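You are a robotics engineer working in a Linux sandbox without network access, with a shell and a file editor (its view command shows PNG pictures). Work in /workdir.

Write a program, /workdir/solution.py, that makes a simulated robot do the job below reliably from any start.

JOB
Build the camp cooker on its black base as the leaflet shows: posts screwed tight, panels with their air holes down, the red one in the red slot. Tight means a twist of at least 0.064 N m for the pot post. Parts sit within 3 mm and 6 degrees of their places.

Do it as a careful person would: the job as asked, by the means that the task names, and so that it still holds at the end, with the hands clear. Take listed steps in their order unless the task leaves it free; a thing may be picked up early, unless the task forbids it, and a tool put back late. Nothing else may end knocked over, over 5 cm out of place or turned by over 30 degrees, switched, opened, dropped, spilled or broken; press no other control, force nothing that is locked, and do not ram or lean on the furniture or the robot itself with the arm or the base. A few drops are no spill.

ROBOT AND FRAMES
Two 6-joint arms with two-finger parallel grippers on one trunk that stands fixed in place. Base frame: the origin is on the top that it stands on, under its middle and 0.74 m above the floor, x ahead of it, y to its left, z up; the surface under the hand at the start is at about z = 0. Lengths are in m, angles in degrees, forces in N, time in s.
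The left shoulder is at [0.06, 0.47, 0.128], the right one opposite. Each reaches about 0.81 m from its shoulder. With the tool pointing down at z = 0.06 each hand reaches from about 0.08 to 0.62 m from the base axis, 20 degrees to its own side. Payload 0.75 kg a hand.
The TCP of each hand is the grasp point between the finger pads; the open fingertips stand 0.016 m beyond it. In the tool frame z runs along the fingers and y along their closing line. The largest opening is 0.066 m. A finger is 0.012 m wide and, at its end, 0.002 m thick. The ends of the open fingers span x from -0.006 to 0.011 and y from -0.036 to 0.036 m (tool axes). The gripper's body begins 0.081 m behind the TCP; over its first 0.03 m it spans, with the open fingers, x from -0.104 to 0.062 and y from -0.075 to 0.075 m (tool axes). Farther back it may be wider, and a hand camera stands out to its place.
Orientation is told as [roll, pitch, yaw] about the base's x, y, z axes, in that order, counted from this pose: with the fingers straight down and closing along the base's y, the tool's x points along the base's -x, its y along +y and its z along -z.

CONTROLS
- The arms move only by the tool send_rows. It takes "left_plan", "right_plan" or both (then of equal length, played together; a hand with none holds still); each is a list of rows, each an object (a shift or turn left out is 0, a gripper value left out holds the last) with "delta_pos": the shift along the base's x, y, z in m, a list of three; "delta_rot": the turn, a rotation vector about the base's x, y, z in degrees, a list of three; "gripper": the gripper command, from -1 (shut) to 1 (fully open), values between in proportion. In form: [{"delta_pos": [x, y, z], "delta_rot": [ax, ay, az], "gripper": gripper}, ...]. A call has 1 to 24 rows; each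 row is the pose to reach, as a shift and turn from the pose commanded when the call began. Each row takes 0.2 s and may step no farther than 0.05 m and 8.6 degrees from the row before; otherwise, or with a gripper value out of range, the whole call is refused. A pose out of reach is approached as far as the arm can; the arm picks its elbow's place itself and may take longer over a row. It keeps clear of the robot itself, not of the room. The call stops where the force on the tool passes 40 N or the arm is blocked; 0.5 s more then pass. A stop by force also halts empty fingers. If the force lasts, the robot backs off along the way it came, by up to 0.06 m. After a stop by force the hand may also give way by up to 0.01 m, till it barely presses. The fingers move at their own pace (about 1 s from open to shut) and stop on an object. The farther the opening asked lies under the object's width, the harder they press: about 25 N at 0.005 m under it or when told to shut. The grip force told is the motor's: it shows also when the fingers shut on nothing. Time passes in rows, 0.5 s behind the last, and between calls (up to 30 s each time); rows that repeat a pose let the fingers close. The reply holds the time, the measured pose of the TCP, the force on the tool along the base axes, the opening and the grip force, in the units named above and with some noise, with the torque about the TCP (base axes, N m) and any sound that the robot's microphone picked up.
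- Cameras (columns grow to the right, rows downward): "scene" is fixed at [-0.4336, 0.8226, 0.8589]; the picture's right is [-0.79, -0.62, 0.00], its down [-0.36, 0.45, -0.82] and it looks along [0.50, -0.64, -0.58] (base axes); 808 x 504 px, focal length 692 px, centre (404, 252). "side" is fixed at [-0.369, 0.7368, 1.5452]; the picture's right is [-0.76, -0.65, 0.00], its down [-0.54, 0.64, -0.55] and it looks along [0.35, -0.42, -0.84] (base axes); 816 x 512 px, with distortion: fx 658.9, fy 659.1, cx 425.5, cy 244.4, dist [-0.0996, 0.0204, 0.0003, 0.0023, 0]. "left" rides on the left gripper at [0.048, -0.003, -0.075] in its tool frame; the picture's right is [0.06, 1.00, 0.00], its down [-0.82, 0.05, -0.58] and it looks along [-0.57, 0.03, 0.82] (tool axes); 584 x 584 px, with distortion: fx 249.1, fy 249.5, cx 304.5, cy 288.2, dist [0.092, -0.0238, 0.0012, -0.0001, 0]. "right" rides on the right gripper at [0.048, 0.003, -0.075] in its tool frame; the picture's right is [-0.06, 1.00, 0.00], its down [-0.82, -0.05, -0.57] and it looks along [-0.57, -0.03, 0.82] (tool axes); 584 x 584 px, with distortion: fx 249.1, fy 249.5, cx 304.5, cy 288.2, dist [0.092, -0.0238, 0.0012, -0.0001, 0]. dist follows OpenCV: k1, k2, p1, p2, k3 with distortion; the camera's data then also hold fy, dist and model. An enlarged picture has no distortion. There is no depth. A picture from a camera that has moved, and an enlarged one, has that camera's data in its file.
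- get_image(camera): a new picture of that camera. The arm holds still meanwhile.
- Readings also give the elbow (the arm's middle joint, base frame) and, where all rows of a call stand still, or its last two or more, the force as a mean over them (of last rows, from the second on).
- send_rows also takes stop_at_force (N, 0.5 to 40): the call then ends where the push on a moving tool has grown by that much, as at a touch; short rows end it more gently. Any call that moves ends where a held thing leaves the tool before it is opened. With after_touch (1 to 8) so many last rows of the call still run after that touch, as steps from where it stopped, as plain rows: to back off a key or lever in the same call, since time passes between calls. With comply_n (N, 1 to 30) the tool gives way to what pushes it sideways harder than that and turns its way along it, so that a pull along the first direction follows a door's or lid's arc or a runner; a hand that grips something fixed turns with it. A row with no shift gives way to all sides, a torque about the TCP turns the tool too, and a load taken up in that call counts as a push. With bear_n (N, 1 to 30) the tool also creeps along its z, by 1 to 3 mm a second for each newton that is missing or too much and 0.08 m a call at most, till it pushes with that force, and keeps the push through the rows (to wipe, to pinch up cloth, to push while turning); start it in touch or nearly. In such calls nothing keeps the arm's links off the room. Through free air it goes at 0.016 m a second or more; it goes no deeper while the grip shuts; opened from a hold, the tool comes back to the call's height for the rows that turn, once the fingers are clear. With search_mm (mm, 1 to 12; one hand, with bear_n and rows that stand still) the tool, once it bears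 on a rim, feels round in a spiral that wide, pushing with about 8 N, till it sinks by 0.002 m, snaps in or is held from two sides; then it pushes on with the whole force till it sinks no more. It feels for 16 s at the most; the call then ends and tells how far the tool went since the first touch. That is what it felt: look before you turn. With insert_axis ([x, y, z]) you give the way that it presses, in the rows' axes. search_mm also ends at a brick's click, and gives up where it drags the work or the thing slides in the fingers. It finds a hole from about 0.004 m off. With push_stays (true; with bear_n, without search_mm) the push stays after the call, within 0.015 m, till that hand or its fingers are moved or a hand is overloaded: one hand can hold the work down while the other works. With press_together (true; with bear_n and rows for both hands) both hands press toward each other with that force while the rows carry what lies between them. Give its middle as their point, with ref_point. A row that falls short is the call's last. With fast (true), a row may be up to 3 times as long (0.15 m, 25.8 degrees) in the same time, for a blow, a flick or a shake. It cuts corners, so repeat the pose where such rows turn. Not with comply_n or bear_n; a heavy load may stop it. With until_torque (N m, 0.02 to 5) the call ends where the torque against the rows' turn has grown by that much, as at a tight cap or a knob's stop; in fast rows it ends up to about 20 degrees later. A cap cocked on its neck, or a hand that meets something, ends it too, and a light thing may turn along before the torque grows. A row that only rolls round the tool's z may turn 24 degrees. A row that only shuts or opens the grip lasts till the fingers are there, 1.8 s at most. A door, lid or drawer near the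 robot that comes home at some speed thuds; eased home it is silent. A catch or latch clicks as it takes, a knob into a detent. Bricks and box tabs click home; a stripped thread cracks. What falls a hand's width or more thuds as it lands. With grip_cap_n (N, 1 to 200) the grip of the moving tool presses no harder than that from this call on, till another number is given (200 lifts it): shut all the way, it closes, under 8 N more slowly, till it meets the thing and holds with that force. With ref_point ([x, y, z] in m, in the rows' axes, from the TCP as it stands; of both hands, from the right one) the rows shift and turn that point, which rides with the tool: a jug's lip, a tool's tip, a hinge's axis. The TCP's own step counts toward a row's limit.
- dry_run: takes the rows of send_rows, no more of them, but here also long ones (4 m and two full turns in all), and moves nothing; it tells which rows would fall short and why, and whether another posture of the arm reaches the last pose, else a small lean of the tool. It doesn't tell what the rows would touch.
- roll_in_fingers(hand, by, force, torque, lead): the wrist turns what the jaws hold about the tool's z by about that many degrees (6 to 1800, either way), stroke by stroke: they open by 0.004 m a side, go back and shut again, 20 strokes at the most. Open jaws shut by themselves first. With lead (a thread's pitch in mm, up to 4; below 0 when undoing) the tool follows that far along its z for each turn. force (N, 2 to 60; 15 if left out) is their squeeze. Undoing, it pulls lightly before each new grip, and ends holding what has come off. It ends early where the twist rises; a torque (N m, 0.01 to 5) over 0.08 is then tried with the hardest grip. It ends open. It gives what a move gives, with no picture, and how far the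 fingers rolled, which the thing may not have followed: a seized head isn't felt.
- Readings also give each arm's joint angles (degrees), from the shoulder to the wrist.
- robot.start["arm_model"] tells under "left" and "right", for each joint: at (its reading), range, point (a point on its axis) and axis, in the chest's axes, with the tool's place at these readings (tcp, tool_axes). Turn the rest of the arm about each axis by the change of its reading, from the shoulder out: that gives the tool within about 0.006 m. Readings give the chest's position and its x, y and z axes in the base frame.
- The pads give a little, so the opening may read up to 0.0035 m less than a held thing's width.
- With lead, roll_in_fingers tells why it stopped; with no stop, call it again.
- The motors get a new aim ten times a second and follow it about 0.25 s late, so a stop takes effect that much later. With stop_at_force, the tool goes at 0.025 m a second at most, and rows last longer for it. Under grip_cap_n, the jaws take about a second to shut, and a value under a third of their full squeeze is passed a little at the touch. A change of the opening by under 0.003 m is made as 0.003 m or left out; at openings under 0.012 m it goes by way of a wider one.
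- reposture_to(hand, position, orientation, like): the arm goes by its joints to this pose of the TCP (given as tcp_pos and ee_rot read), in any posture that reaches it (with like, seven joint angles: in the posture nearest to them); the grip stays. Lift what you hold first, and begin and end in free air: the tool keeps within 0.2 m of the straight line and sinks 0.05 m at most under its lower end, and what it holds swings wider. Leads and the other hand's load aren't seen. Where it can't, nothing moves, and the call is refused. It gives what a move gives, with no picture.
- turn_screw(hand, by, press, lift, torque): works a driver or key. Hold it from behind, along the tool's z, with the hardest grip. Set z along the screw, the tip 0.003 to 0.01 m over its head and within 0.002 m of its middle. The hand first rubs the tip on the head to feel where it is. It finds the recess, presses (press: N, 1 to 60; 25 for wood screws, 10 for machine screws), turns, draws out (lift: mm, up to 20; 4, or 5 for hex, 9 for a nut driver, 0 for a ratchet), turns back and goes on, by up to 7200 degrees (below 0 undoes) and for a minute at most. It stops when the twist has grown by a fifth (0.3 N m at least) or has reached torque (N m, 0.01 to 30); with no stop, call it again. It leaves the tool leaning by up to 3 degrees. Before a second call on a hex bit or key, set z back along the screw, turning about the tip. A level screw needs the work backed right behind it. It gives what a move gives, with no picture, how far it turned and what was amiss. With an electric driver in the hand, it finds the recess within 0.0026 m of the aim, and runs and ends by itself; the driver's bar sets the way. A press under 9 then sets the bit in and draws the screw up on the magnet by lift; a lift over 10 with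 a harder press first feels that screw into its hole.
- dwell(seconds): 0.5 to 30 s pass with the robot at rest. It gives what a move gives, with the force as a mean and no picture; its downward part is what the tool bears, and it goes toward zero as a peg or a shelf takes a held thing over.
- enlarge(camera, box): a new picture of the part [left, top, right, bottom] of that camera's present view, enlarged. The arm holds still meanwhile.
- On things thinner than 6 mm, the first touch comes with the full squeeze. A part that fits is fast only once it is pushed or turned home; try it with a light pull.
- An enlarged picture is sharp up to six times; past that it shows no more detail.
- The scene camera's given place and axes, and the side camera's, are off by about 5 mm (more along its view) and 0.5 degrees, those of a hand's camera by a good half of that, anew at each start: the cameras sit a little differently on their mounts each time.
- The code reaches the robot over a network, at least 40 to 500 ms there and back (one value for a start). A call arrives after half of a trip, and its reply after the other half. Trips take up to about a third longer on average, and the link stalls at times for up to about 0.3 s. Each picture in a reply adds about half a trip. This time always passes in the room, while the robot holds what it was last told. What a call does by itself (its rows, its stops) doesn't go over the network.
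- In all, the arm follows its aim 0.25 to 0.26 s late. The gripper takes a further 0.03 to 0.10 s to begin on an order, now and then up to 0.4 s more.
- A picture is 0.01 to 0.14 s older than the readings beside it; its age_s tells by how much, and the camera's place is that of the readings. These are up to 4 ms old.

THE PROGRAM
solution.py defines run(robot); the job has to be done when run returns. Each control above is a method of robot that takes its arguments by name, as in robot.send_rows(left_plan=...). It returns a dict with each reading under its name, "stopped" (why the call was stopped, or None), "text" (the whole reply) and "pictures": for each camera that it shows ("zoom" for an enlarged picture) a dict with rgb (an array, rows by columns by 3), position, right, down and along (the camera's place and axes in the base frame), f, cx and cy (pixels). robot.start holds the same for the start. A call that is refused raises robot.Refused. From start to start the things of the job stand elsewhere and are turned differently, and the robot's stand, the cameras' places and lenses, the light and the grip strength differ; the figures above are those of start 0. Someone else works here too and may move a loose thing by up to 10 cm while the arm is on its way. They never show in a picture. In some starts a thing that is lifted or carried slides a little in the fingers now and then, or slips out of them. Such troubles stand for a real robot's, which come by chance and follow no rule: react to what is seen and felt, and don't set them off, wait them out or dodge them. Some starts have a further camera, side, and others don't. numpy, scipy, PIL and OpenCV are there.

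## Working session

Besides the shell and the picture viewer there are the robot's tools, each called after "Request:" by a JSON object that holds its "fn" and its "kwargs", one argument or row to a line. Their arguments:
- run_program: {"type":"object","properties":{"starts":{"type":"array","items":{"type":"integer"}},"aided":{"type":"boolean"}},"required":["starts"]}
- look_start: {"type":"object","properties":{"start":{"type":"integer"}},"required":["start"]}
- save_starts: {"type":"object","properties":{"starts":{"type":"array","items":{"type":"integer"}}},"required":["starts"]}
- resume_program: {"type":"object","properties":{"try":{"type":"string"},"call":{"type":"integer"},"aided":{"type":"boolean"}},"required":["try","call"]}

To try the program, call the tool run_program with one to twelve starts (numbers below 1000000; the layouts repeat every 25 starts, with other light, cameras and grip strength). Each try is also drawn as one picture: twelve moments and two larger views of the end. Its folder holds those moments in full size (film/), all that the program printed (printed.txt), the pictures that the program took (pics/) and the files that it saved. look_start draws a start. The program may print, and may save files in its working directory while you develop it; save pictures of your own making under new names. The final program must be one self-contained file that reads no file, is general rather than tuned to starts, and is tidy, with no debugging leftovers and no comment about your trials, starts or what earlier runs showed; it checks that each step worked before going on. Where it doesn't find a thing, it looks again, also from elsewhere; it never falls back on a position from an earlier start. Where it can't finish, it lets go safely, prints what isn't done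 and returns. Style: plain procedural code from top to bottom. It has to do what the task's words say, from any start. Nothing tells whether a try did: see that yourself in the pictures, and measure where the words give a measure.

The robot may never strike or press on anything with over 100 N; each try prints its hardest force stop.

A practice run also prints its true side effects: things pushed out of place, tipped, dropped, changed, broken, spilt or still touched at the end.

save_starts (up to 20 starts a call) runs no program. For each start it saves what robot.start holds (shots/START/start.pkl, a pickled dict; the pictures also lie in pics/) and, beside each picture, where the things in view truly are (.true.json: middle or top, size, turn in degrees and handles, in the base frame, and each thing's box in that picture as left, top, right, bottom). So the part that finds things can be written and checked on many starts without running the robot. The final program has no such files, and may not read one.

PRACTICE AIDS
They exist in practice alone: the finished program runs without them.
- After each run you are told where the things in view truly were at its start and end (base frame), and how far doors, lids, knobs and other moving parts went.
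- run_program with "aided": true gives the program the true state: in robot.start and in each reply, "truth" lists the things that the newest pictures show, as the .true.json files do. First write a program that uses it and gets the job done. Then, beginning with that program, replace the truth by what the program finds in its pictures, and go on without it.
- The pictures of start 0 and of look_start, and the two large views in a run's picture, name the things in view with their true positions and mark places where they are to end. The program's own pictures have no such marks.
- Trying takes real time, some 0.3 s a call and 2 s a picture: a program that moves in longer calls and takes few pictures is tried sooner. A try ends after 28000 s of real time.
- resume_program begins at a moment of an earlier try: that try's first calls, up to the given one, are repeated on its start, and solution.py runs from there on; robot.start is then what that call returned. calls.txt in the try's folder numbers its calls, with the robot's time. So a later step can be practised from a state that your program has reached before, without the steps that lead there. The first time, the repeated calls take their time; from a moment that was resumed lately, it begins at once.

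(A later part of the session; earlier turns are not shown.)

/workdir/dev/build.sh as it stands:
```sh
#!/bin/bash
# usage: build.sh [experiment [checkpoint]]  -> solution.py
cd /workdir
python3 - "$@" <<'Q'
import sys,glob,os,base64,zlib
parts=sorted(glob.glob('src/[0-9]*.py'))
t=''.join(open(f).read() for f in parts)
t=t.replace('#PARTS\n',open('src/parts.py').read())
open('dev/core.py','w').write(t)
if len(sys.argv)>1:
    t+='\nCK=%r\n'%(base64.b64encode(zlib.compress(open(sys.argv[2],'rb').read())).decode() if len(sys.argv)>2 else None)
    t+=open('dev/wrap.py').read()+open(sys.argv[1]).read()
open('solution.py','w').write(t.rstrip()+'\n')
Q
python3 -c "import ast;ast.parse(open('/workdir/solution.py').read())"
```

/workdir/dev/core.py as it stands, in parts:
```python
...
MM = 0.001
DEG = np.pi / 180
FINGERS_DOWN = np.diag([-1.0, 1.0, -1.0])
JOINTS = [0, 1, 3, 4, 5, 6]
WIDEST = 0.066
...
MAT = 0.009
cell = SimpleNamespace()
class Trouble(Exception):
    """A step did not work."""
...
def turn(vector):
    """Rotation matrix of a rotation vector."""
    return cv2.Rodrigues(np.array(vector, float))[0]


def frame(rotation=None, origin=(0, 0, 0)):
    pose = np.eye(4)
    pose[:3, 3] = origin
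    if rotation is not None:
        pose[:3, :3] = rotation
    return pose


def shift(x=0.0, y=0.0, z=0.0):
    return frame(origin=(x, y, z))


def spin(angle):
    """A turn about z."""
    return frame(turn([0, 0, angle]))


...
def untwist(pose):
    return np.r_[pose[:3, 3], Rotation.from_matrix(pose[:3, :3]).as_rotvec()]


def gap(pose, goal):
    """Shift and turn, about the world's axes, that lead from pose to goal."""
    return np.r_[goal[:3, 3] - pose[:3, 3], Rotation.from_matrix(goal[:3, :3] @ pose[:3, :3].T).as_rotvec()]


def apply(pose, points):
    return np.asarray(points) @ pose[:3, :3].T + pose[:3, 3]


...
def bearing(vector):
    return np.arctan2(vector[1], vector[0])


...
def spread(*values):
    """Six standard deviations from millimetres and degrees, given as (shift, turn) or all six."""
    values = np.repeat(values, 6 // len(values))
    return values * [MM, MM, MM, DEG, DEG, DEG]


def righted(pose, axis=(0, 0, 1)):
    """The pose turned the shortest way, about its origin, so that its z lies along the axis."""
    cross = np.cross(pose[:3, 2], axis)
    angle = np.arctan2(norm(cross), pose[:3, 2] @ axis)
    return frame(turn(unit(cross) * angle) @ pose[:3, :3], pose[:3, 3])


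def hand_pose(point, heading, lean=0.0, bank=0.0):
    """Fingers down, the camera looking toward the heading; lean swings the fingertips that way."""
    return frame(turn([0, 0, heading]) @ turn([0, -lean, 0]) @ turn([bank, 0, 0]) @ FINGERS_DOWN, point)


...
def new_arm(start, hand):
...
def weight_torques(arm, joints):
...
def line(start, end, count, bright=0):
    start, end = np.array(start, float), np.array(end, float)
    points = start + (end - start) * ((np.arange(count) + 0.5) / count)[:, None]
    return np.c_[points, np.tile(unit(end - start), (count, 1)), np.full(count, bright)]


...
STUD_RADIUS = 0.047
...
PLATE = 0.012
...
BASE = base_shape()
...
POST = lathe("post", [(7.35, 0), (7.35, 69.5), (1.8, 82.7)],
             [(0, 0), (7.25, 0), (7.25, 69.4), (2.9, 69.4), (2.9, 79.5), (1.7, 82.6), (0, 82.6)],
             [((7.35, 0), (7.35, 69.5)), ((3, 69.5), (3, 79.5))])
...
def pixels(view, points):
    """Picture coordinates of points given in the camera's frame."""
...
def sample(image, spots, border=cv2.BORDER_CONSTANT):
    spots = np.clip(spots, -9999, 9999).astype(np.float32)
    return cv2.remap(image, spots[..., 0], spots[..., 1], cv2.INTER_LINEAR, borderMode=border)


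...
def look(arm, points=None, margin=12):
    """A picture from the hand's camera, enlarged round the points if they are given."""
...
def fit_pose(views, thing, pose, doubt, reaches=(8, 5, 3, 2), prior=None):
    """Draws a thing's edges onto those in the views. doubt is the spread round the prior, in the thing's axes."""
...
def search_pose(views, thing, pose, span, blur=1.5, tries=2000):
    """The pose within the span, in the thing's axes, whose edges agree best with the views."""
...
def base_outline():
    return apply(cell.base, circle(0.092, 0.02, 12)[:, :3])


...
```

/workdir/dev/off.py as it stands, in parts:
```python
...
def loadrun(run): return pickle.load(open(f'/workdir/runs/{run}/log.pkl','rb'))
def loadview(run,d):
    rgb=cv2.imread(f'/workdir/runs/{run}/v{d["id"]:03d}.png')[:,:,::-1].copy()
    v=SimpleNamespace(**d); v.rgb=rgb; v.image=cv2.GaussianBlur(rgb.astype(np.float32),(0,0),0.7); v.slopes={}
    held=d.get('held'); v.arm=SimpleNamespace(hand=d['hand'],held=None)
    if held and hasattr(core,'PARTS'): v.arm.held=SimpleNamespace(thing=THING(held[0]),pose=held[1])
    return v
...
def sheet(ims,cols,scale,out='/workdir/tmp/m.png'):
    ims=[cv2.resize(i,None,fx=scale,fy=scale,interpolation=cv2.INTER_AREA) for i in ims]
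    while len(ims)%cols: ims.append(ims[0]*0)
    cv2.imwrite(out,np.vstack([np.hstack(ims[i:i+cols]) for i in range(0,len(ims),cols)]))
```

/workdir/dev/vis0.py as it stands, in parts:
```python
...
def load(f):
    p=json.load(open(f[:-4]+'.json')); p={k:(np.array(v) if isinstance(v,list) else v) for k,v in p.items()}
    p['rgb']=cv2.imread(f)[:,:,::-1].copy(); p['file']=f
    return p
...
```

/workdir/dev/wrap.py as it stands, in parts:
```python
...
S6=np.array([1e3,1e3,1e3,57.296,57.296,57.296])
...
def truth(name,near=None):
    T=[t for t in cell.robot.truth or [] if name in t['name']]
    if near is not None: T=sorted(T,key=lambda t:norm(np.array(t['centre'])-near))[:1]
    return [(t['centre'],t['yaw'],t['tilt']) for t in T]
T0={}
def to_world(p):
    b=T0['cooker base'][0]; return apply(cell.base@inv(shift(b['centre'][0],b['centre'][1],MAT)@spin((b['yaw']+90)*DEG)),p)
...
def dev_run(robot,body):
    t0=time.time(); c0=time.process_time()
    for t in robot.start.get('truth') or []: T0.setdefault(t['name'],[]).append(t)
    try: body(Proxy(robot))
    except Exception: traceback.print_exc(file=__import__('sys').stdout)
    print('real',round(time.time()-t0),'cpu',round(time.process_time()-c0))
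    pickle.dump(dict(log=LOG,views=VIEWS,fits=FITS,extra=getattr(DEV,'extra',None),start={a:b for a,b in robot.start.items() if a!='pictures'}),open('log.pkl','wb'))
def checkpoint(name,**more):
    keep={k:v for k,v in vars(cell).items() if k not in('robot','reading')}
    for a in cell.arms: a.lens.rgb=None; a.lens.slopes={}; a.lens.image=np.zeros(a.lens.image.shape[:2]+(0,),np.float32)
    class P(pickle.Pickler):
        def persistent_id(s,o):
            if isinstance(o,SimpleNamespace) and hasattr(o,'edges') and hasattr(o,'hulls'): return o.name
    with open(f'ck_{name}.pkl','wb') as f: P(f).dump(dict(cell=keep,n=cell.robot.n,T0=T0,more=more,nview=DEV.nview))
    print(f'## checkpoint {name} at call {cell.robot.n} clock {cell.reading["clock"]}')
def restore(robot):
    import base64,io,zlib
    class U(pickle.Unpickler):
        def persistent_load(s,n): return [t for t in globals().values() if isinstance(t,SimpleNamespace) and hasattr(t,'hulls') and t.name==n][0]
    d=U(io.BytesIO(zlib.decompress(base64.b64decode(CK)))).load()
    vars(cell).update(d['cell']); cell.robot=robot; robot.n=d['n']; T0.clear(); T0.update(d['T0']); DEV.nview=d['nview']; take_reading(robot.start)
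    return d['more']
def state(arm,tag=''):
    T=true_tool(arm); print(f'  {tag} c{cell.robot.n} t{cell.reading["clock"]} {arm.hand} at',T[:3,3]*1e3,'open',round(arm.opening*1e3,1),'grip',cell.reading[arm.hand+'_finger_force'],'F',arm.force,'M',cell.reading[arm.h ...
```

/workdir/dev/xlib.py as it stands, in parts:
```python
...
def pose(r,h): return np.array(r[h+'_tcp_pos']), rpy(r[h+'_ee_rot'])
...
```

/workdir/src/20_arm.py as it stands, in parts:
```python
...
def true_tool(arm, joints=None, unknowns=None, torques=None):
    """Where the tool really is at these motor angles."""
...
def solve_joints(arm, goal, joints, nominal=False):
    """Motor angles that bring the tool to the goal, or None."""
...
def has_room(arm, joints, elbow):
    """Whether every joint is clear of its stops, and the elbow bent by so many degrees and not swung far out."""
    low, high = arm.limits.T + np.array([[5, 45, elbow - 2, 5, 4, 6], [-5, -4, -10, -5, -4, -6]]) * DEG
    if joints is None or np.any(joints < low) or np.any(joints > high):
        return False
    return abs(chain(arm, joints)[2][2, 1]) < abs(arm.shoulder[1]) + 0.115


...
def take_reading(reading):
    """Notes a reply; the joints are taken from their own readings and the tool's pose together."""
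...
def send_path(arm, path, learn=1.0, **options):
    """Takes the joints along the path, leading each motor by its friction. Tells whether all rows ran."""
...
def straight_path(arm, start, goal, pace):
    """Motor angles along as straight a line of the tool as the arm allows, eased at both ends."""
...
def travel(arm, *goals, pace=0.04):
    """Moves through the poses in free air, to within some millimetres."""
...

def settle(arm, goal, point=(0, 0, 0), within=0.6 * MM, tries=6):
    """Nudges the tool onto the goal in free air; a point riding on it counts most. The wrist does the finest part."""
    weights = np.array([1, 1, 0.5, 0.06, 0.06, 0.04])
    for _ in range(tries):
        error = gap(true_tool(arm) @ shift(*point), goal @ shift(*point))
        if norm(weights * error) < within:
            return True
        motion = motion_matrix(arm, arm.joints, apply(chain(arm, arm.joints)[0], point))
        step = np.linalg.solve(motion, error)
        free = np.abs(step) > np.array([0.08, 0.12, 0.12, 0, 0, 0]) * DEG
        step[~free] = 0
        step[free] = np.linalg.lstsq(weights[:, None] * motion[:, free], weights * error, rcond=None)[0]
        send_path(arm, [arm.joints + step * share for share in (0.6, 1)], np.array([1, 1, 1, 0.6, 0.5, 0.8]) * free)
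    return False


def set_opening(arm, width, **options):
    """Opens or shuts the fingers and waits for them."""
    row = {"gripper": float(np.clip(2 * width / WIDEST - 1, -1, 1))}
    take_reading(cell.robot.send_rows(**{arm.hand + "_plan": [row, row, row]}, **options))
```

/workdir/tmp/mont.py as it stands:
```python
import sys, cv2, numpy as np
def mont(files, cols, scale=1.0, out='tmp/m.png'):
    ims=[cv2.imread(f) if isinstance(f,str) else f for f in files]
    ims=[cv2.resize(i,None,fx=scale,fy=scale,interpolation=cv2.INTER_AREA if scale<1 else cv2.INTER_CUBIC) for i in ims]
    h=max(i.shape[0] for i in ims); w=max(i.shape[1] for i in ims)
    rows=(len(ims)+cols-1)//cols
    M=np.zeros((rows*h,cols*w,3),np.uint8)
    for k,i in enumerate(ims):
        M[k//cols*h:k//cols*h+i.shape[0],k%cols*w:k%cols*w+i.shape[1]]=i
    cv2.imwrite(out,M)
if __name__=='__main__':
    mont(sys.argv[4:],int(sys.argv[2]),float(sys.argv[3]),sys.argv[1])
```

```bash
cd /workdir && dev/build.sh && python3 - <<'P'
import sys; sys.path.insert(0,'dev')
from off import *
run='015_start0'; L=loadrun(run); ims=[]
for i,T,o in L['extra']['fing']:
    v=loadview(run,L['views'][i]); img=v.rgb[:,:,::-1].copy()
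    img=cv2.convertScaleAbs(img,alpha=1.6)
    # rectify on plane through TCP facing the camera
    e=apply(inv(T),v.camera[:3,3]); a=bearing(e); u=np.array([-np.sin(a),np.cos(a),0])
    s,z=np.meshgrid(np.arange(-70,70,.25),np.arange(-100,25,.25))
    P=(s[...,None]*u+z[...,None]*np.array([0,0,1]))*MM
    out=sample(img,pixels(v,apply(inv(v.camera)@T,P)))
    for k in range(-60,70,10): cv2.line(out,(int((k+70)*4),0),(int((k+70)*4),500),(0,255,0) if k==0 else (0,130,130),1)
    for k in range(-90,25,10): cv2.line(out,(0,int((k+100)*4)),(560,int((k+100)*4)),(0,255,0) if k==0 else (0,130,130),1)
    cv2.putText(out,f'eye az {a/DEG:.0f} u={u[:2].round(2)} {e[2]*1e3:.0f}',(5,490),0,.6,(255,0,0),2)
    ims.append(out); print(o,e)
sheet(ims,3,.9)
P
```

```text
0.0116 [ 0.25  0.02 -0.05]
0.0116 [ 0.18  0.19 -0.06]
0.0116 [-0.01  0.26 -0.05]
0.0116 [-0.19  0.17 -0.04]
0.0116 [-0.26 -0.01 -0.04]
0.0116 [-0.17 -0.19 -0.04]
```

View /workdir/tmp/m.png

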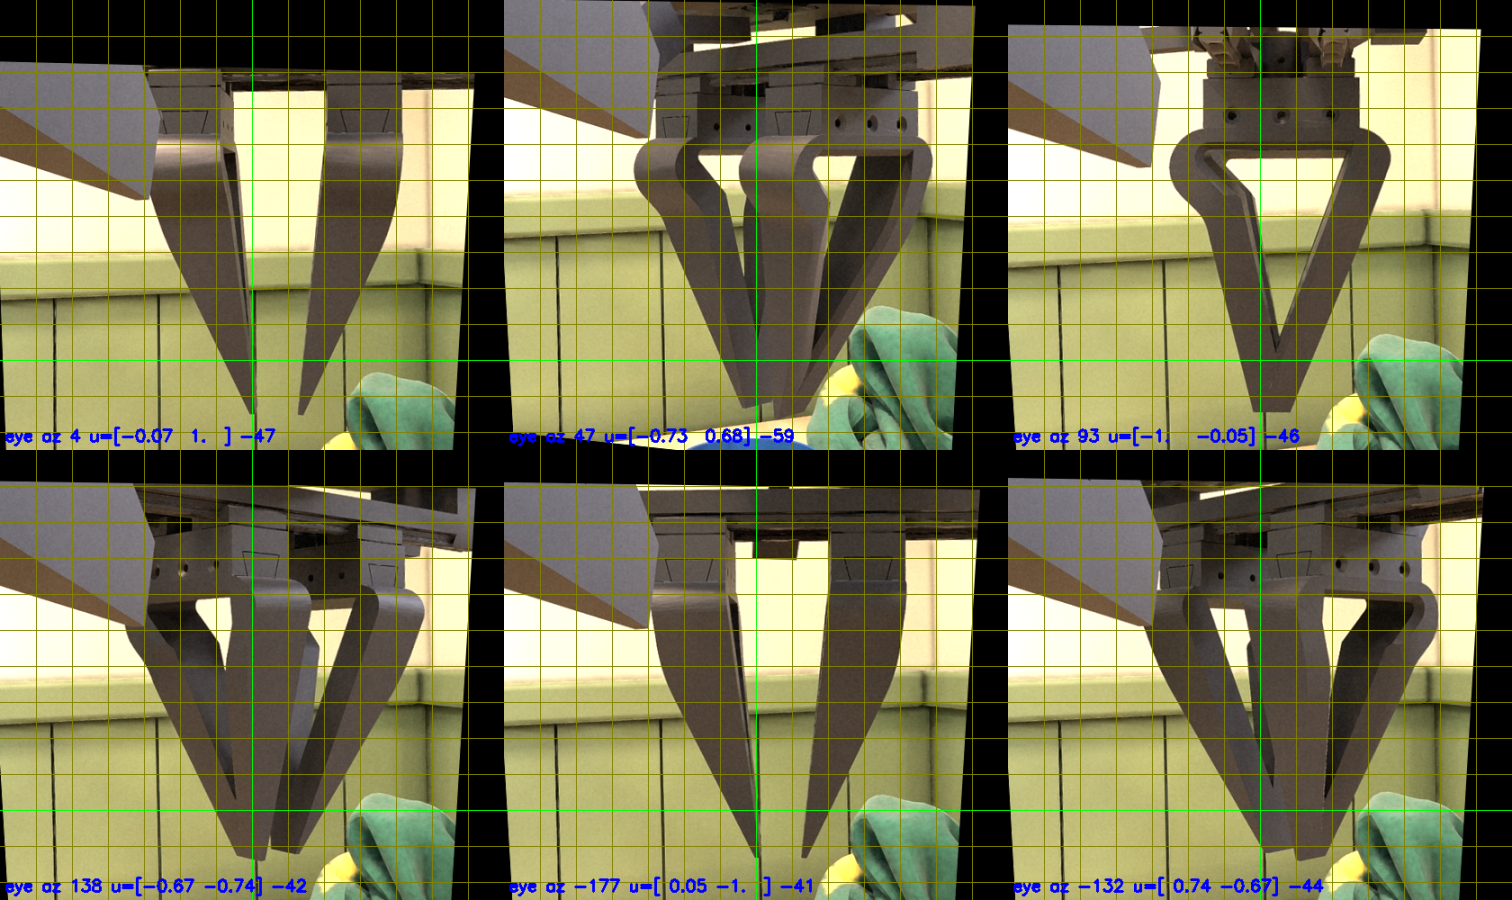

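```bash
cd /workdir && python3 tmp/mont.py tmp/m.png 3 0.85 runs/015_start0/v01{3,4,5}.png runs/015_start0/v02{6,7,8}.png; tail -3 runs/015_start0/calls.txt; sed -n 60,62p runs/015_start0/calls.txt
```

```text
75 146.0 s enlarge
76 149.1 s send_rows
77 149.2 s enlarge
60 113.9 s get_image
61 117.5 s send_rows
62 119.4 s send_rows
```

View /workdir/tmp/m.png

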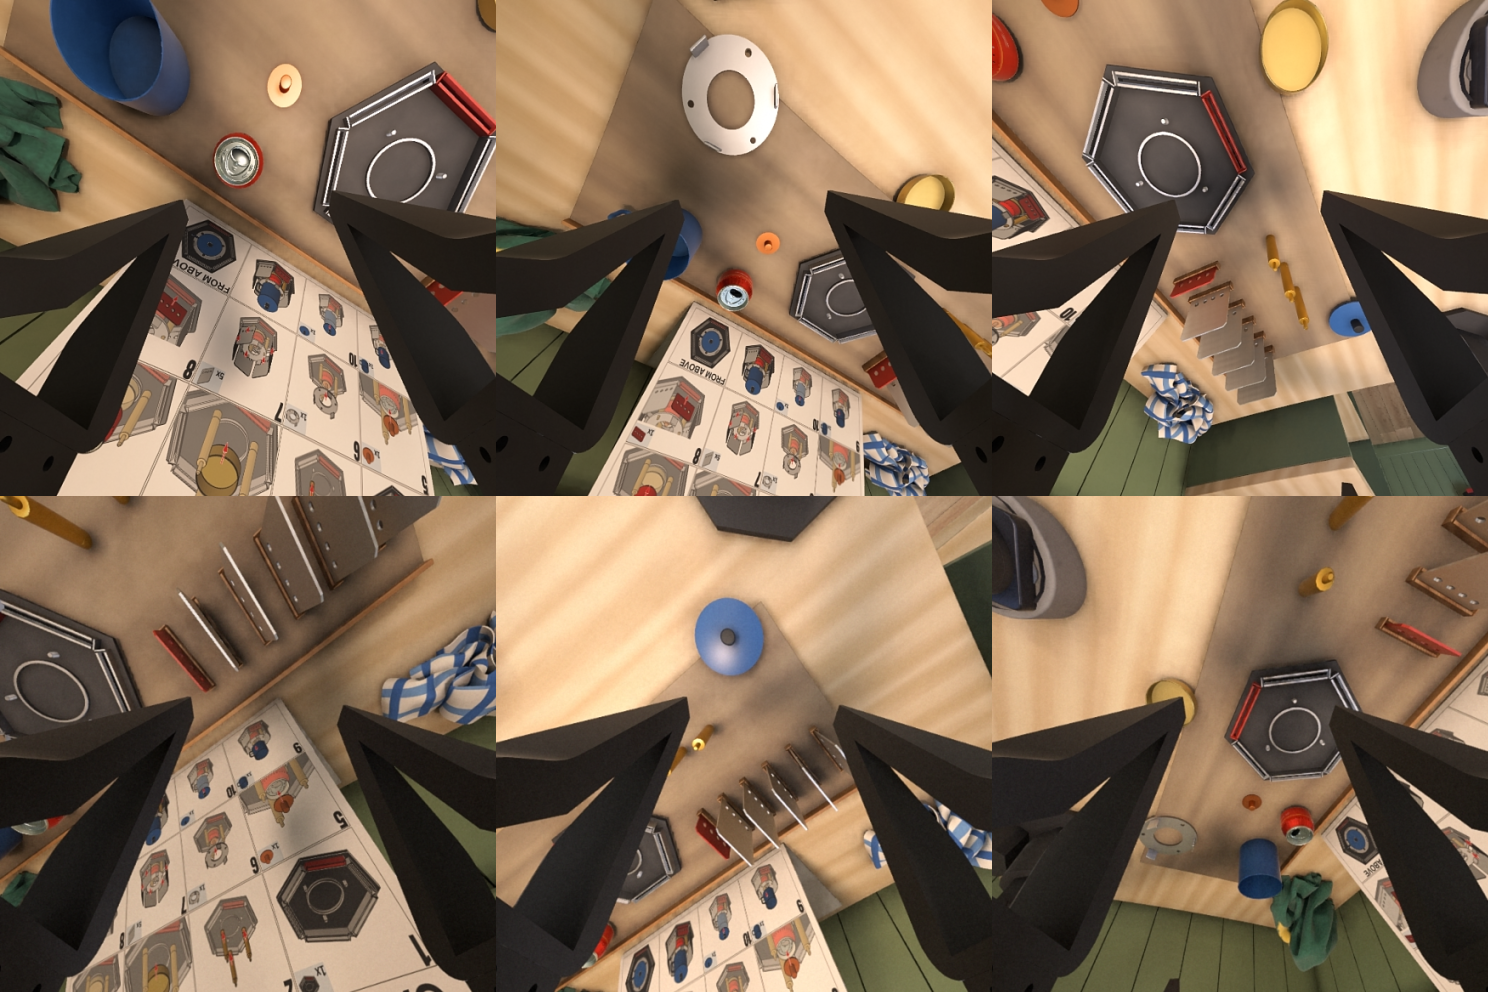

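```bash
cd /workdir && python3 - <<'P'
s=open('src/20_arm.py').read()
s=s.replace('def settle(arm, goal, point=(0, 0, 0), within=0.6 * MM, tries=6):','def settle(arm, goal, point=(0, 0, 0), within=1.2 * MM, tries=3):')
s=s.replace('''def set_opening(arm, width, **options):
    """Opens or shuts the fingers and waits for them."""
    row = {"gripper": float(np.clip(2 * width / WIDEST - 1, -1, 1))}
    take_reading(cell.robot.send_rows(**{arm.hand + "_plan": [row, row, row]}, **options))
''','''def creep(arm, goal, learn=1.0, pace=0.005, **options):
    """A slow, straight move near things. Tells whether it ran to its end."""
    joints = solve_joints(arm, goal, arm.joints)
    if not has_room(arm, joints, 14):
        raise Trouble("the %s hand cannot reach %s" % (arm.hand, goal[:3, 3].round(3)))
    return send_path(arm, straight_path(arm, arm.joints, joints, pace), learn, **options)


def set_opening(arm, width, **options):
    """Opens or shuts the fingers and waits for them."""
    row = {"gripper": float(np.clip(2 * width / WIDEST - 1, -1, 1))}
    take_reading(cell.robot.send_rows(**{arm.hand + "_plan": [row, row, row]}, **options))
''')
open('src/20_arm.py','w').write(s)
P
cat > dev/e8.py <<'P'
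def err(arm,goal,point=(0,0,0)): return gap(true_tool(arm)@shift(*point),goal@shift(*point))*S6
def sight(arm,thing,pose,span,doubt,view=None):
    view=view or look(arm,apply(pose,thing.edges[:,:3]),margin=14)
    g=search_pose([view],thing,pose,span,blur=3)
    return fit_pose([view],thing,g,doubt,prior=None),view
def held(arm,view=None):
    f,v=sight(arm,arm.held.thing,true_tool(arm)@arm.held.pose,spread(2,2,2,4,4,0),spread(3,3,3,5,5,0.01),view)
    arm.held.pose=inv(v.tool)@f.pose; print('   held',untwist(arm.held.pose@frame(FINGERS_DOWN))*S6); return f
def body(robot):
    restore(robot); L=cell.left
    c=to_world(T0['pot post'][0]['centre']); pose=shift(c[0],c[1],MAT)
    h=bearing(c-L.shoulder); grip=hand_pose((0,0,0.064),h)
    set_opening(L,0.04)
    travel(L,shift(z=0.055)@pose@grip)
    f,v=sight(L,POST,pose,spread(6,6,3,1,1,0),spread(5,5,2,1,1,0.01)); pose=shift(*f.pose[:3,3])
    G=pose@grip
    creep(L,shift(z=0.03)@G); print(err(L,shift(z=0.03)@G))
    creep(L,G); print(err(L,G)); settle(L,G); print(err(L,G))
    f,v=sight(L,POST,pose,spread(2,2,2,1,1,0),spread(5,5,2,1,1,0.01))
    state(L,'before'); set_opening(L,0); state(L,'shut')
    L.held=SimpleNamespace(thing=POST,pose=inv(true_tool(L))@pose)
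    held(L)
    creep(L,shift(z=0.05)@G,pace=0.01); state(L,'lifted'); held(L)
    seat=cell.base@spin(120*DEG)@shift(STUD_RADIUS,0,PLATE)
    def goal():
        P=true_tool(L)@L.held.pose
        return frame(righted(P)[:3,:3],seat[:3,3])@inv(L.held.pose)
    travel(L,shift(z=0.04)@goal())
    v=look(L,base_outline(),margin=4); fb=fit_pose([v],BASE,cell.base,spread(2,0.7),reaches=(5,3,2,2)); held(L)
    seat=fb.pose@spin(120*DEG)@shift(STUD_RADIUS,0,PLATE); pt=L.held.pose[:3,3]; G=goal()
    creep(L,shift(z=0.011)@G); print(err(L,G,pt)); settle(L,shift(z=0.011)@G,pt); print(err(L,G,pt))
    v=look(L,base_outline(),margin=4); fb=fit_pose([v],BASE,cell.base,spread(2,0.7),reaches=(5,3,2,2)); held(L)
    checkpoint('above',G=G,seat=seat)
    for z in (0.004,0,-0.004):
        creep(L,shift(z=z)@G,learn=0); print(z,err(L,G,pt)); state(L); held(L)
    print(truth('post',seat[:3,3]))
    checkpoint('on',G=G,seat=seat)
    for k in range(3):
        r=robot.roll_in_fingers(hand='left',by=360,force=15,torque=0.1,lead=1.5); take_reading(r); state(L); print(r['text'][-400:]); print(truth('post',seat[:3,3]))
        f,v=sight(L,POST,seat,spread(2,2,6,3,3,0),spread(5,5,5,3,3,0.01)); print(truth('post',seat[:3,3]))
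def run(robot): dev_run(robot,body)
P
dev/build.sh dev/e8.py runs/015_start0/ck_cal.pkl
```

```text
(no output)
```

Request:
{"fn": "resume_program", "kwargs": {
  "try": "015_start0",
  "call": 61,
  "aided": true
}}

```text
start 0: the program ran to its end; ended at 277 s after 33 calls; force stops 0; side effects: none; picture: runs/016_start0/film.png
truly, at the start (base frame, m): priming pan middle [0.163, -0.089, 0.013], turned 28.0 degrees; red can stove middle [0.43, -0.22, 0.032], turned -90.0 degrees; copper filler cover middle [0.34, -0.22, 0.018], turned -90.0 degrees; pot ring middle [0.222, -0.367, 0.02], turned 100.0 degrees; blue brew pot middle [0.41, -0.359, 0.044], turned -90.0 degrees; blue brew lid middle [0.194, 0.307, 0.024], turned -151.0 degrees; low windscreen panel middle [0.4, 0.1, 0.032], turned 0.0 degrees; tall windscreen panel middle [0.4, 0.148, 0.052], turned 0.0 degrees; tall windscreen panel middle [0.4, 0.193, 0.052], turned 0.0 degrees; tall windscreen panel middle [0.4, 0.238, 0.052], turned 0.0 degrees; tall windscreen panel middle [0.4, 0.283, 0.052], turned 0.0 degrees; tall windscreen panel middle [0.4, 0.328, 0.052], turned 0.0 degrees; pot post middle [0.265, 0.095, 0.051], turned -90.0 degrees; pot post middle [0.265, 0.15, 0.051], turned -90.0 degrees; pot post middle [0.265, 0.205, 0.051], turned -90.0 degrees; cooker base middle [0.335, -0.055, 0.02], turned -90.0 degrees
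truly, at the end (base frame, m): priming pan middle [0.162, -0.089, 0.013], turned 28.0 degrees; red can stove middle [0.43, -0.22, 0.032], turned -90.0 degrees; copper filler cover middle [0.34, -0.22, 0.018], turned -90.0 degrees; pot ring middle [0.222, -0.367, 0.02], turned 100.0 degrees; blue brew pot middle [0.41, -0.359, 0.044], turned -90.0 degrees; blue brew lid middle [0.194, 0.307, 0.024], turned -151.0 degrees; low windscreen panel middle [0.4, 0.1, 0.032], turned 0.0 degrees; tall windscreen panel middle [0.4, 0.149, 0.051], turned 0.0 degrees; tall windscreen panel middle [0.4, 0.194, 0.051], turned 0.0 degrees; tall windscreen panel middle [0.4, 0.239, 0.051], turned 0.0 degrees; tall windscreen panel middle [0.4, 0.284, 0.051], turned 0.0 degrees; tall windscreen panel middle [0.4, 0.329, 0.051], turned 0.0 degrees; pot post middle [0.311, -0.012, 0.062], turned -113.0 degrees; pot post middle [0.265, 0.15, 0.051], turned -90.0 degrees; pot post middle [0.265, 0.205, 0.051], turned -90.0 degrees; cooker base middle [0.334, -0.052, 0.02], turned -90.0 degrees
7  0.19 -2.76  0.36 -0.03 -0.08]
   c87 t147.6 left at [306.04  -6.16  87.67] open 14.1 grip 24.9 F [ 1.4 -1.5  8.3] M [0.12, 0.08, -0.02]
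      fit11 c88 v[39] post share 0.78 n 46 at [306.4   -5.39  23.22] tilt 0.1 d [-0.34  0.26  1.15 -0.48 -0.24 -0.  ]
   held [ -1.46  -0.37  64.27   1.07  -0.93 -61.37]
[([0.311, -0.013, 0.065], -90.0, 0)]
## checkpoint on at call 88 clock 147.6
   c89 t193.5 left at [306.77  -7.3   91.2 ] open 65.6 grip 0.1 F [-1.9  5.3 -0.4] M [-0.01, 0.03, 0.03]
.8]
right_contact_force: [1.4, -0.6, 0.5]
right_mean force: [-0.09, -0.11, 0.06]
right_moment: [-0.02, 0.01, 0.06]
right_gripper_width: 0.066
right_finger_force: 0.1
right_joint angles: [33.8, -15.4, 0.0, 105.9, 0.8, 87.4, 2.9]
right_elbow: [0.041, -0.482, 0.4329]
chest position: [0.0001, -0.0, 0.1279]
chest axes: [[1.0, 0.0, 0.0], [0.0, 1.0, 0.0], [0.0, 0.0, 1.0]]
fingers rolled: 360.0
strokes: 4
[([0.311, -0.013, 0.064], -89.0, 0)]
      fit12 c90 v[40] post share 0.80 n 73 at [306.06  -4.82  23.31] tilt 0.3 d [-0.24  0.15  1.7  -0.54 -0.41 -0.  ]
[([0.311, -0.013, 0.064], -89.0, 0)]
   c91 t237.6 left at [304.78  -3.96  78.86] open 24.2 grip 0.1 F [-1.4  2.7 -1.7] M [-0.03, -0.01, 0.01]
30.8]
right_contact_force: [-0.2, 0.4, 0.4]
right_mean force: [0.09, 0.17, 0.13]
right_moment: [0.02, 0.02, -0.03]
right_gripper_width: 0.066
right_finger_force: 0.0
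right_joint angles: [33.8, -15.4, 0.0, 105.9, 0.8, 87.4, 2.9]
right_elbow: [0.041, -0.482, 0.4329]
chest position: [0.0001, -0.0, 0.1279]
chest axes: [[1.0, 0.0, 0.0], [0.0, 1.0, 0.0], [0.0, 0.0, 1.0]]
fingers rolled: 360.0
strokes: 6
[([0.311, -0.013, 0.063], -115.0, 0)]
      fit13 c92 v[41] post share 0.80 n 73 at [306.86  -5.36  20.57] tilt 0.2 d [ 0.26 -0.07  1.22 -0.33  0.77  0.  ]
[([0.311, -0.013, 0.063], -115.0, 0)]
   c93 t276.4 left at [305.38  -4.96  57.78] open 65.8 grip 0.1 F [ 0.9 -2.7  1.1] M [0.05, -0.04, 0.03]
.8]
right_contact_force: [-0.2, -0.1, -0.3]
right_mean force: [-0.01, -0.06, -0.03]
right_moment: [0.0, 0.02, 0.0]
right_gripper_width: 0.066
right_finger_force: 0.0
right_joint angles: [33.8, -15.4, 0.0, 105.9, 0.8, 87.4, 2.9]
right_elbow: [0.041, -0.482, 0.4329]
chest position: [0.0001, -0.0, 0.1279]
chest axes: [[1.0, 0.0, 0.0], [0.0, 1.0, 0.0], [0.0, 0.0, 1.0]]
fingers rolled: 360.0
strokes: 3
[([0.311, -0.012, 0.062], -113.0, 0)]
      fit14 c94 v[42] post share 0.81 n 74 at [306.49  -3.64  19.71] tilt 0.5 d [ 0.08 -0.17 -0.2   0.02 -0.13 -0.  ]
[([0.311, -0.012, 0.062], -113.0, 0)]
real 254 cpu 2
```

```bash
cd /workdir && grep -v '^right_\|^chest\|^\.8\]\|^30.8' runs/016_start0/printed.txt | cut -c1-220 | head -60; cat runs/016_start0/calls.txt | tail -34 | tr '\n' ';'; python3 - <<'P'
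import pickle
L=pickle.load(open('runs/016_start0/log.pkl','rb'))
for l in L['log']:
    if l['name']=='roll_in_fingers': print({k:v for k,v in l['r'].items() if not k.startswith('right') and k not in('text','truth')})
P
```

```text
      fit1 c64 v[29] post share 0.77 n 70 at [258.33 102.77  10.65] tilt 0.2 d [-0.37  0.53  2.49 -0.31 -0.18 -0.  ]
[ 0.27  2.48 -1.26  0.01  0.05  0.21]
[ 0.44 -1.15 -0.94  0.33  0.39  0.11]
[-0.81  0.55  0.98 -0.22 -0.23 -0.17]
      fit2 c69 v[30] post share 0.86 n 77 at [258.7  102.53   9.18] tilt 0.1 d [ 0.03  0.04  0.32 -0.2  -0.19 -0.  ]
  before c69 t129.3 left at [259.41 103.24  73.56] open 40.0 grip 0.1 F [-1.1  2.9  0.4] M [0.01, -0.02, -0.03]
  shut c70 t131.2 left at [259.86 102.03  73.75] open 14.2 grip 25.1 F [-1.8  1.4 -0.9] M [0.0, 0.02, 0.01]
      fit3 c71 v[31] post share 0.85 n 53 at [258.89 102.7    9.6 ] tilt 1.1 d [ 0.26 -0.16 -0.88  0.26  0.01 -0.  ]
   held [ -0.01  -1.09  63.93   1.13   0.54 -61.51]
  lifted c72 t134.1 left at [258.53 103.31 120.38] open 14.1 grip 25.1 F [-0.2 -0.2 -3. ] M [-0.05, 0.01, -0.04]
      fit4 c73 v[32] post share 0.84 n 51 at [258.36 103.47  56.41] tilt 1.1 d [ 0.08 -0.29 -0.47 -0.06  0.09 -0.  ]
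   held [ -1.29  -0.69  63.87   1.5   -0.99 -61.45]
      fit5 c75 v[33] base share 0.96 n 233 at [330.98 -46.32   8.95] tilt 0.1 d [-0.04  0.34 -0.05  0.03 -0.08  0.02]
      fit6 c76 v[34] post share 0.85 n 51 at [307.9   -6.15  57.29] tilt 0.1 d [-0.44  0.36  1.43 -0.49 -0.23 -0.  ]
   held [ -1.28  -0.65  63.96   1.43  -0.94 -61.43]
[ -1.41   1.1  -11.74  -0.32   0.29   0.04]
[ -2.12   2.69 -13.25   0.82   0.33  -0.27]
      fit7 c81 v[35] base share 0.93 n 208 at [330.94 -46.31   9.24] tilt 0.1 d [-0.09  0.36  0.24  0.02 -0.1  -0.01]
      fit8 c82 v[36] post share 0.92 n 55 at [309.3   -7.86  34.58] tilt 0.9 d [-0.02  0.14  0.35 -0.22 -0.16  0.  ]
   held [ -1.37  -0.58  63.99   1.4   -1.02 -61.44]
## checkpoint above at call 82 clock 142.3
0.004 [ 0.52 -0.43 -7.12  0.16 -0.14 -0.16]
   c83 t144.3 left at [306.5   -5.77  92.03] open 14.1 grip 24.9 F [ 1.1 -1.7  0.2] M [-0.03, 0.01, 0.03]
      fit9 c84 v[37] post share 0.87 n 53 at [306.66  -4.81  27.6 ] tilt 0.2 d [-0.02  0.19  0.76 -0.26 -0.4   0.  ]
   held [ -1.6   -0.47  64.53   1.28  -0.87 -61.4 ]
0 [ 0.94 -0.04 -2.9   0.25 -0.09 -0.08]
   c85 t146.0 left at [306.03  -6.06  87.81] open 14.2 grip 25.4 F [ 0.5 -0.6  0.7] M [0.04, 0.05, 0.05]
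      fit10 c86 v[38] post share 0.87 n 53 at [306.49  -5.45  23.45] tilt 0.2 d [-0.2   0.45  0.95 -0.23 -0.29  0.  ]
   held [ -1.56  -0.41  64.14   1.22  -1.12 -61.37]
-0.004 [ 0.87  0.19 -2.76  0.36 -0.03 -0.08]
   c87 t147.6 left at [306.04  -6.16  87.67] open 14.1 grip 24.9 F [ 1.4 -1.5  8.3] M [0.12, 0.08, -0.02]
      fit11 c88 v[39] post share 0.78 n 46 at [306.4   -5.39  23.22] tilt 0.1 d [-0.34  0.26  1.15 -0.48 -0.24 -0.  ]
   held [ -1.46  -0.37  64.27   1.07  -0.93 -61.37]
[([0.311, -0.013, 0.065], -90.0, 0)]
## checkpoint on at call 88 clock 147.6
   c89 t193.5 left at [306.77  -7.3   91.2 ] open 65.6 grip 0.1 F [-1.9  5.3 -0.4] M [-0.01, 0.03, 0.03]
fingers rolled: 360.0
strokes: 4
[([0.311, -0.013, 0.064], -89.0, 0)]
      fit12 c90 v[40] post share 0.80 n 73 at [306.06  -4.82  23.31] tilt 0.3 d [-0.24  0.15  1.7  -0.54 -0.41 -0.  ]
[([0.311, -0.013, 0.064], -89.0, 0)]
   c91 t237.6 left at [304.78  -3.96  78.86] open 24.2 grip 0.1 F [-1.4  2.7 -1.7] M [-0.03, -0.01, 0.01]
fingers rolled: 360.0
strokes: 6
[([0.311, -0.013, 0.063], -115.0, 0)]
      fit13 c92 v[41] post share 0.80 n 73 at [306.86  -5.36  20.57] tilt 0.2 d [ 0.26 -0.07  1.22 -0.33  0.77  0.  ]
[([0.311, -0.013, 0.063], -115.0, 0)]
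   c93 t276.4 left at [305.38  -4.96  57.78] open 65.8 grip 0.1 F [ 0.9 -2.7  1.1] M [0.05, -0.04, 0.03]
fingers rolled: 360.0
strokes: 3
[([0.311, -0.012, 0.062], -113.0, 0)]
      fit14 c94 v[42] post share 0.81 n 74 at [306.49  -3.64  19.71] tilt 0.5 d [ 0.08 -0.17 -0.2   0.02 -0.13 -0.  ]
[([0.311, -0.012, 0.062], -113.0, 0)]
real 254 cpu 2
61 117.5 s send_rows;62 119.2 s send_rows;63 122.0 s send_rows;64 122.1 s enlarge;65 124.3 s send_rows;66 127.3 s send_rows;67 128.3 s send_rows;68 129.3 s send_rows;69 129.4 s enlarge;70 131.2 s send_rows;71 131.3 s enlarge;72 134.1 s send_rows;73 134.1 s enlarge;74 136.1 s send_rows;75 136.2 s enlarge;76 136.4 s enlarge;77 139.2 s send_rows;78 140.2 s send_rows;79 141.3 s send_rows;80 142.3 s send_rows;81 142.4 s enlarge;82 142.6 s enlarge;83 144.3 s send_rows;84 144.4 s enlarge;85 146.0 s send_rows;86 146.1 s enlarge;87 147.6 s send_rows;88 147.7 s enlarge;89 193.5 s roll_in_fingers;90 193.6 s enlarge;91 237.6 s roll_in_fingers;92 237.7 s enlarge;93 276.4 s roll_in_fingers;94 276.5 s enlarge;{'stopped': None, 'clock': 193.5, 'left_tcp_pos': [0.3057, -0.0273, 0.092], 'left_ee_rot': [1.7, -2.4, -61.5], 'left_contact_force': [-1.9, 5.3, -0.4], 'left_mean force': [-1.59, 3.54, -0.51], 'left_moment': [-0.01, 0.03, 0.03], 'left_gripper_width': 0.0656, 'left_finger_force': 0.1, 'left_joint angles': [64.3, 42.7, 0.0, 50.6, -1.8, 84.5, 3.0], 'left_elbow': [0.1671, 0.247, 0.3081], 'chest position': [0.0001, -0.0, 0.1279], 'chest axes': [[1.0, 0.0, 0.0], [0.0, 1.0, 0.0], [0.0, 0.0, 1.0]], 'fingers rolled': 360.0, 'strokes': 4}
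{'stopped': None, 'clock': 237.6, 'left_tcp_pos': [0.3038, -0.0239, 0.0794], 'left_ee_rot': [0.8, 1.5, -179.0], 'left_contact_force': [-1.4, 2.7, -1.7], 'left_mean force': [-1.07, 2.16, -1.5], 'left_moment': [-0.03, -0.01, 0.01], 'left_gripper_width': 0.0242, 'left_finger_force': 0.1, 'left_joint angles': [64.1, 42.7, 0.0, 52.8, -1.1, 83.0, -114.8], 'left_elbow': [0.168, 0.2479, 0.308], 'chest position': [0.0001, -0.0, 0.1279], 'chest axes': [[1.0, 0.0, 0.0], [0.0, 1.0, 0.0], [0.0, 0.0, 1.0]], 'fingers rolled': 360.0, 'strokes': 6}
{'stopped': None, 'clock': 276.4, 'left_tcp_pos': [0.3043, -0.025, 0.0584], 'left_ee_rot': [1.1, 1.7, -176.8], 'left_contact_force': [0.9, -2.7, 1.1], 'left_mean force': [0.77, -1.91, 0.22], 'left_moment': [0.05, -0.04, 0.03], 'left_gripper_width': 0.0658, 'left_finger_force': 0.1, 'left_joint angles': [64.2, 43.5, 0.0, 55.5, -1.2, 79.4, -112.5], 'left_elbow': [0.1691, 0.2451, 0.305], 'chest position': [0.0001, -0.0, 0.1279], 'chest axes': [[1.0, 0.0, 0.0], [0.0, 1.0, 0.0], [0.0, 0.0, 1.0]], 'fingers rolled': 360.0, 'strokes': 3}
```

```bash
cd /workdir && python3 tmp/mont.py tmp/m.png 4 0.62 runs/016_start0/v0{29,30,32,33,36,39,40,42}.png
```

```text
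(no output)
```

View /workdir/tmp/m.png

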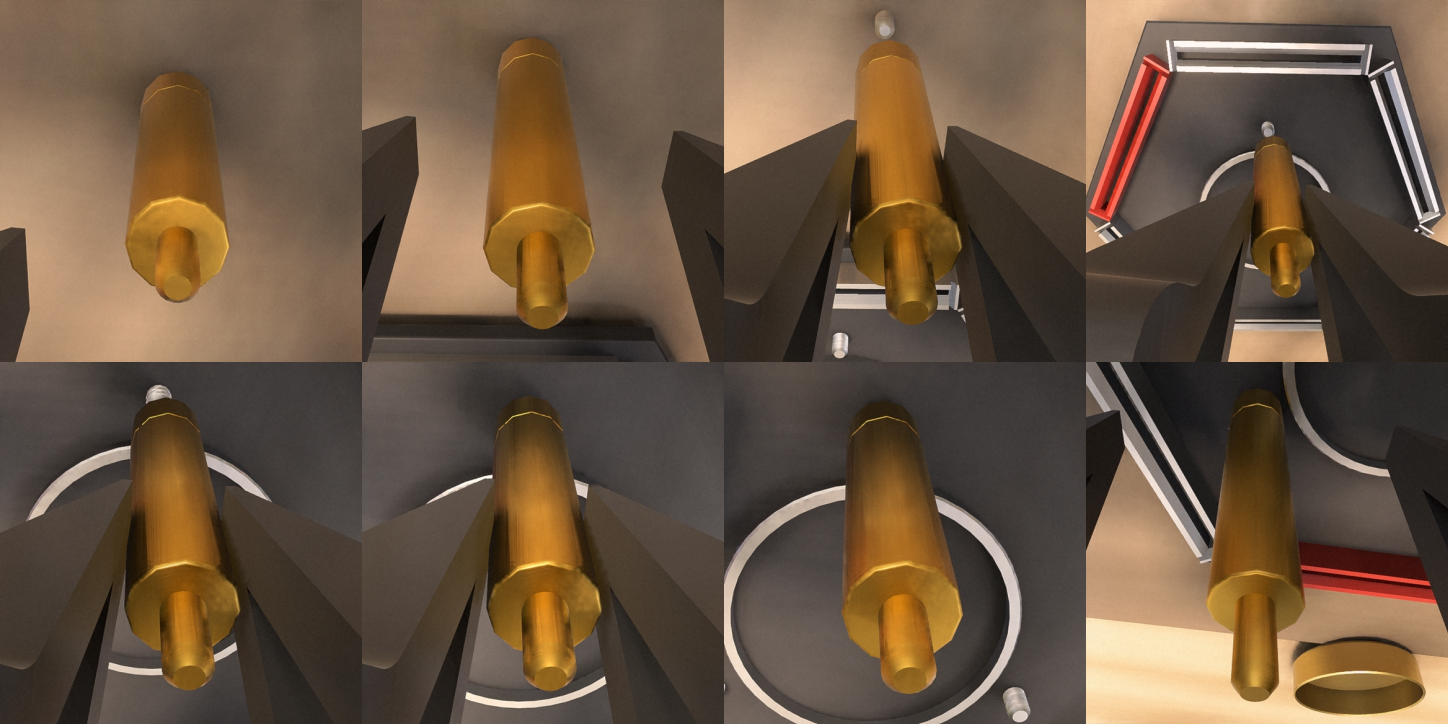

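```bash
cd /workdir && dev/build.sh && cat > dev/droop.py <<'P'
from off import *
from scipy.optimize import least_squares
for run in sys.argv[1:]:
    L=loadrun(run); st=dict(L['start']); sp=pickle.load(open(f'/workdir/shots/{run.split("start")[1]}/start.pkl','rb')); st['pictures']=sp['pictures']
    for hand in ('left','right'):
        arm=new_arm(st,hand); R=[]
        T=frame(FINGERS_DOWN,(0,0,0)); prev=arm.zero.copy(); sg=np.zeros(6)
        for l in L['log']:
            if l['name'] not in('send_rows','enlarge','get_image','dwell') or l['r']['stopped']: break
            p=l['args'].get(hand+'_plan')
            if l['name']=='send_rows' and p and 'delta_pos' in p[-1]:
                def ap(T,r): return frame(turn(np.radians(r['delta_rot']))@T[:3,:3],T[:3,3]+r['delta_pos'])
                Ts=[T]+[ap(T,r) for r in p]; T=Ts[-1]
                R.append((Ts[max(0,len(Ts)-3)],T,np.radians(l['r'][hand+'_joint angles'])[JOINTS],len(p)))
        R=[r for r in R if 4<r[3]<24]
        if len(R)<8: continue
        p0=np.array(st[hand+'_tcp_pos'])
        def data(x):
            out=[]
            for A,B,q,_ in R:
                qa=solve_joints(arm,shift(*(p0+x[:3]))@A,q,True); qb=solve_joints(arm,shift(*(p0+x[:3]))@B,q,True)
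                out.append((qb-q,np.clip((qb-qa)/(0.2*DEG),-1,1),weight_torques(arm,q)))
            return np.array(out)
        def res(x):
            D=data(x); return ((D[:,0]-x[3:9]*DEG*D[:,1]-x[9:15]*DEG*D[:,2])/DEG).ravel()
        r=least_squares(lambda x:np.r_[res(x),x[9:]*.01],np.zeros(15),loss='soft_l1',f_scale=.3,diff_step=None,x_scale=np.r_[[.001]*3,[1]*12]); x=r.x
        print(run,hand,len(R),'p0',(p0+x[:3])*1e3,'fric',x[3:9],'sag',x[9:],'rms',res(x).reshape(-1,6).std(0),'mean',res(x).reshape(-1,6).mean(0))
P
cd dev && python3 droop.py 015_start0 009_start0 014_start1 007_start1 006_start3 2>&1 | tail -12
```

```text
015_start0 left 13 p0 [338.17  93.94 232.13] fric [0.33 0.7  0.17 0.1  0.14 0.29] sag [-0.   -0.2  -0.1  -0.98  0.83  2.9 ] rms [ 0.59  1.76  0.28 38.49  3.74 38.11] mean [  0.23   0.51  -0.03 -11.19   1.51  11.46]
015_start0 right 18 p0 [ 360.17 -211.78  229.14] fric [ 0.33  0.69  0.43  0.09 -0.01  0.37] sag [ 0.   -0.15 -0.16 -1.61 -0.91  0.32] rms [0.15 0.32 0.3  0.13 0.17 0.21] mean [-0.1   0.01  0.01  0.02  0.03  0.19]
009_start0 right 9 p0 [ 360.11 -212.59  229.6 ] fric [0.37 0.79 0.5  0.09 0.17 0.41] sag [-0.   -0.18 -0.11 -0.7  -0.18 -1.11] rms [0.11 0.21 0.32 0.11 0.19 0.14] mean [-0.07  0.    0.02  0.03 -0.    0.2 ]
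014_start1 right 31 p0 [ 328.81 -132.78  224.1 ] fric [0.79 0.86 0.58 0.41 0.   0.65] sag [-0.    0.03 -0.63  8.27 -5.22 -0.02] rms [0.24 0.42 0.33 0.12 0.28 0.2 ] mean [-0.14 -0.01 -0.03 -0.02  0.02  0.12]
007_start1 left 26 p0 [331.72 122.61 229.28] fric [0.31 0.66 0.38 0.14 0.07 0.3 ] sag [ 0.   -0.19 -0.04 -0.48 -1.19 -1.75] rms [0.12 0.33 0.18 0.1  0.2  0.13] mean [-0.16  0.01 -0.   -0.01 -0.03  0.2 ]
007_start1 right 27 p0 [ 320.78 -142.52  231.93] fric [ 0.49  0.57  0.32 -0.25  0.48  0.34] sag [ 0.   -0.23 -0.1  -1.92  4.62 -3.39] rms [0.24 0.47 0.5  0.19 0.48 0.18] mean [-0.06 -0.03  0.11  0.18 -0.    0.16]
Traceback (most recent call last):
  File "/workdir/dev/droop.py", line 9, in <module>
    if l['name'] not in('send_rows','enlarge','get_image','dwell') or l['r']['stopped']: break
                                                                      ~^^^^^
KeyError: 'r'
```

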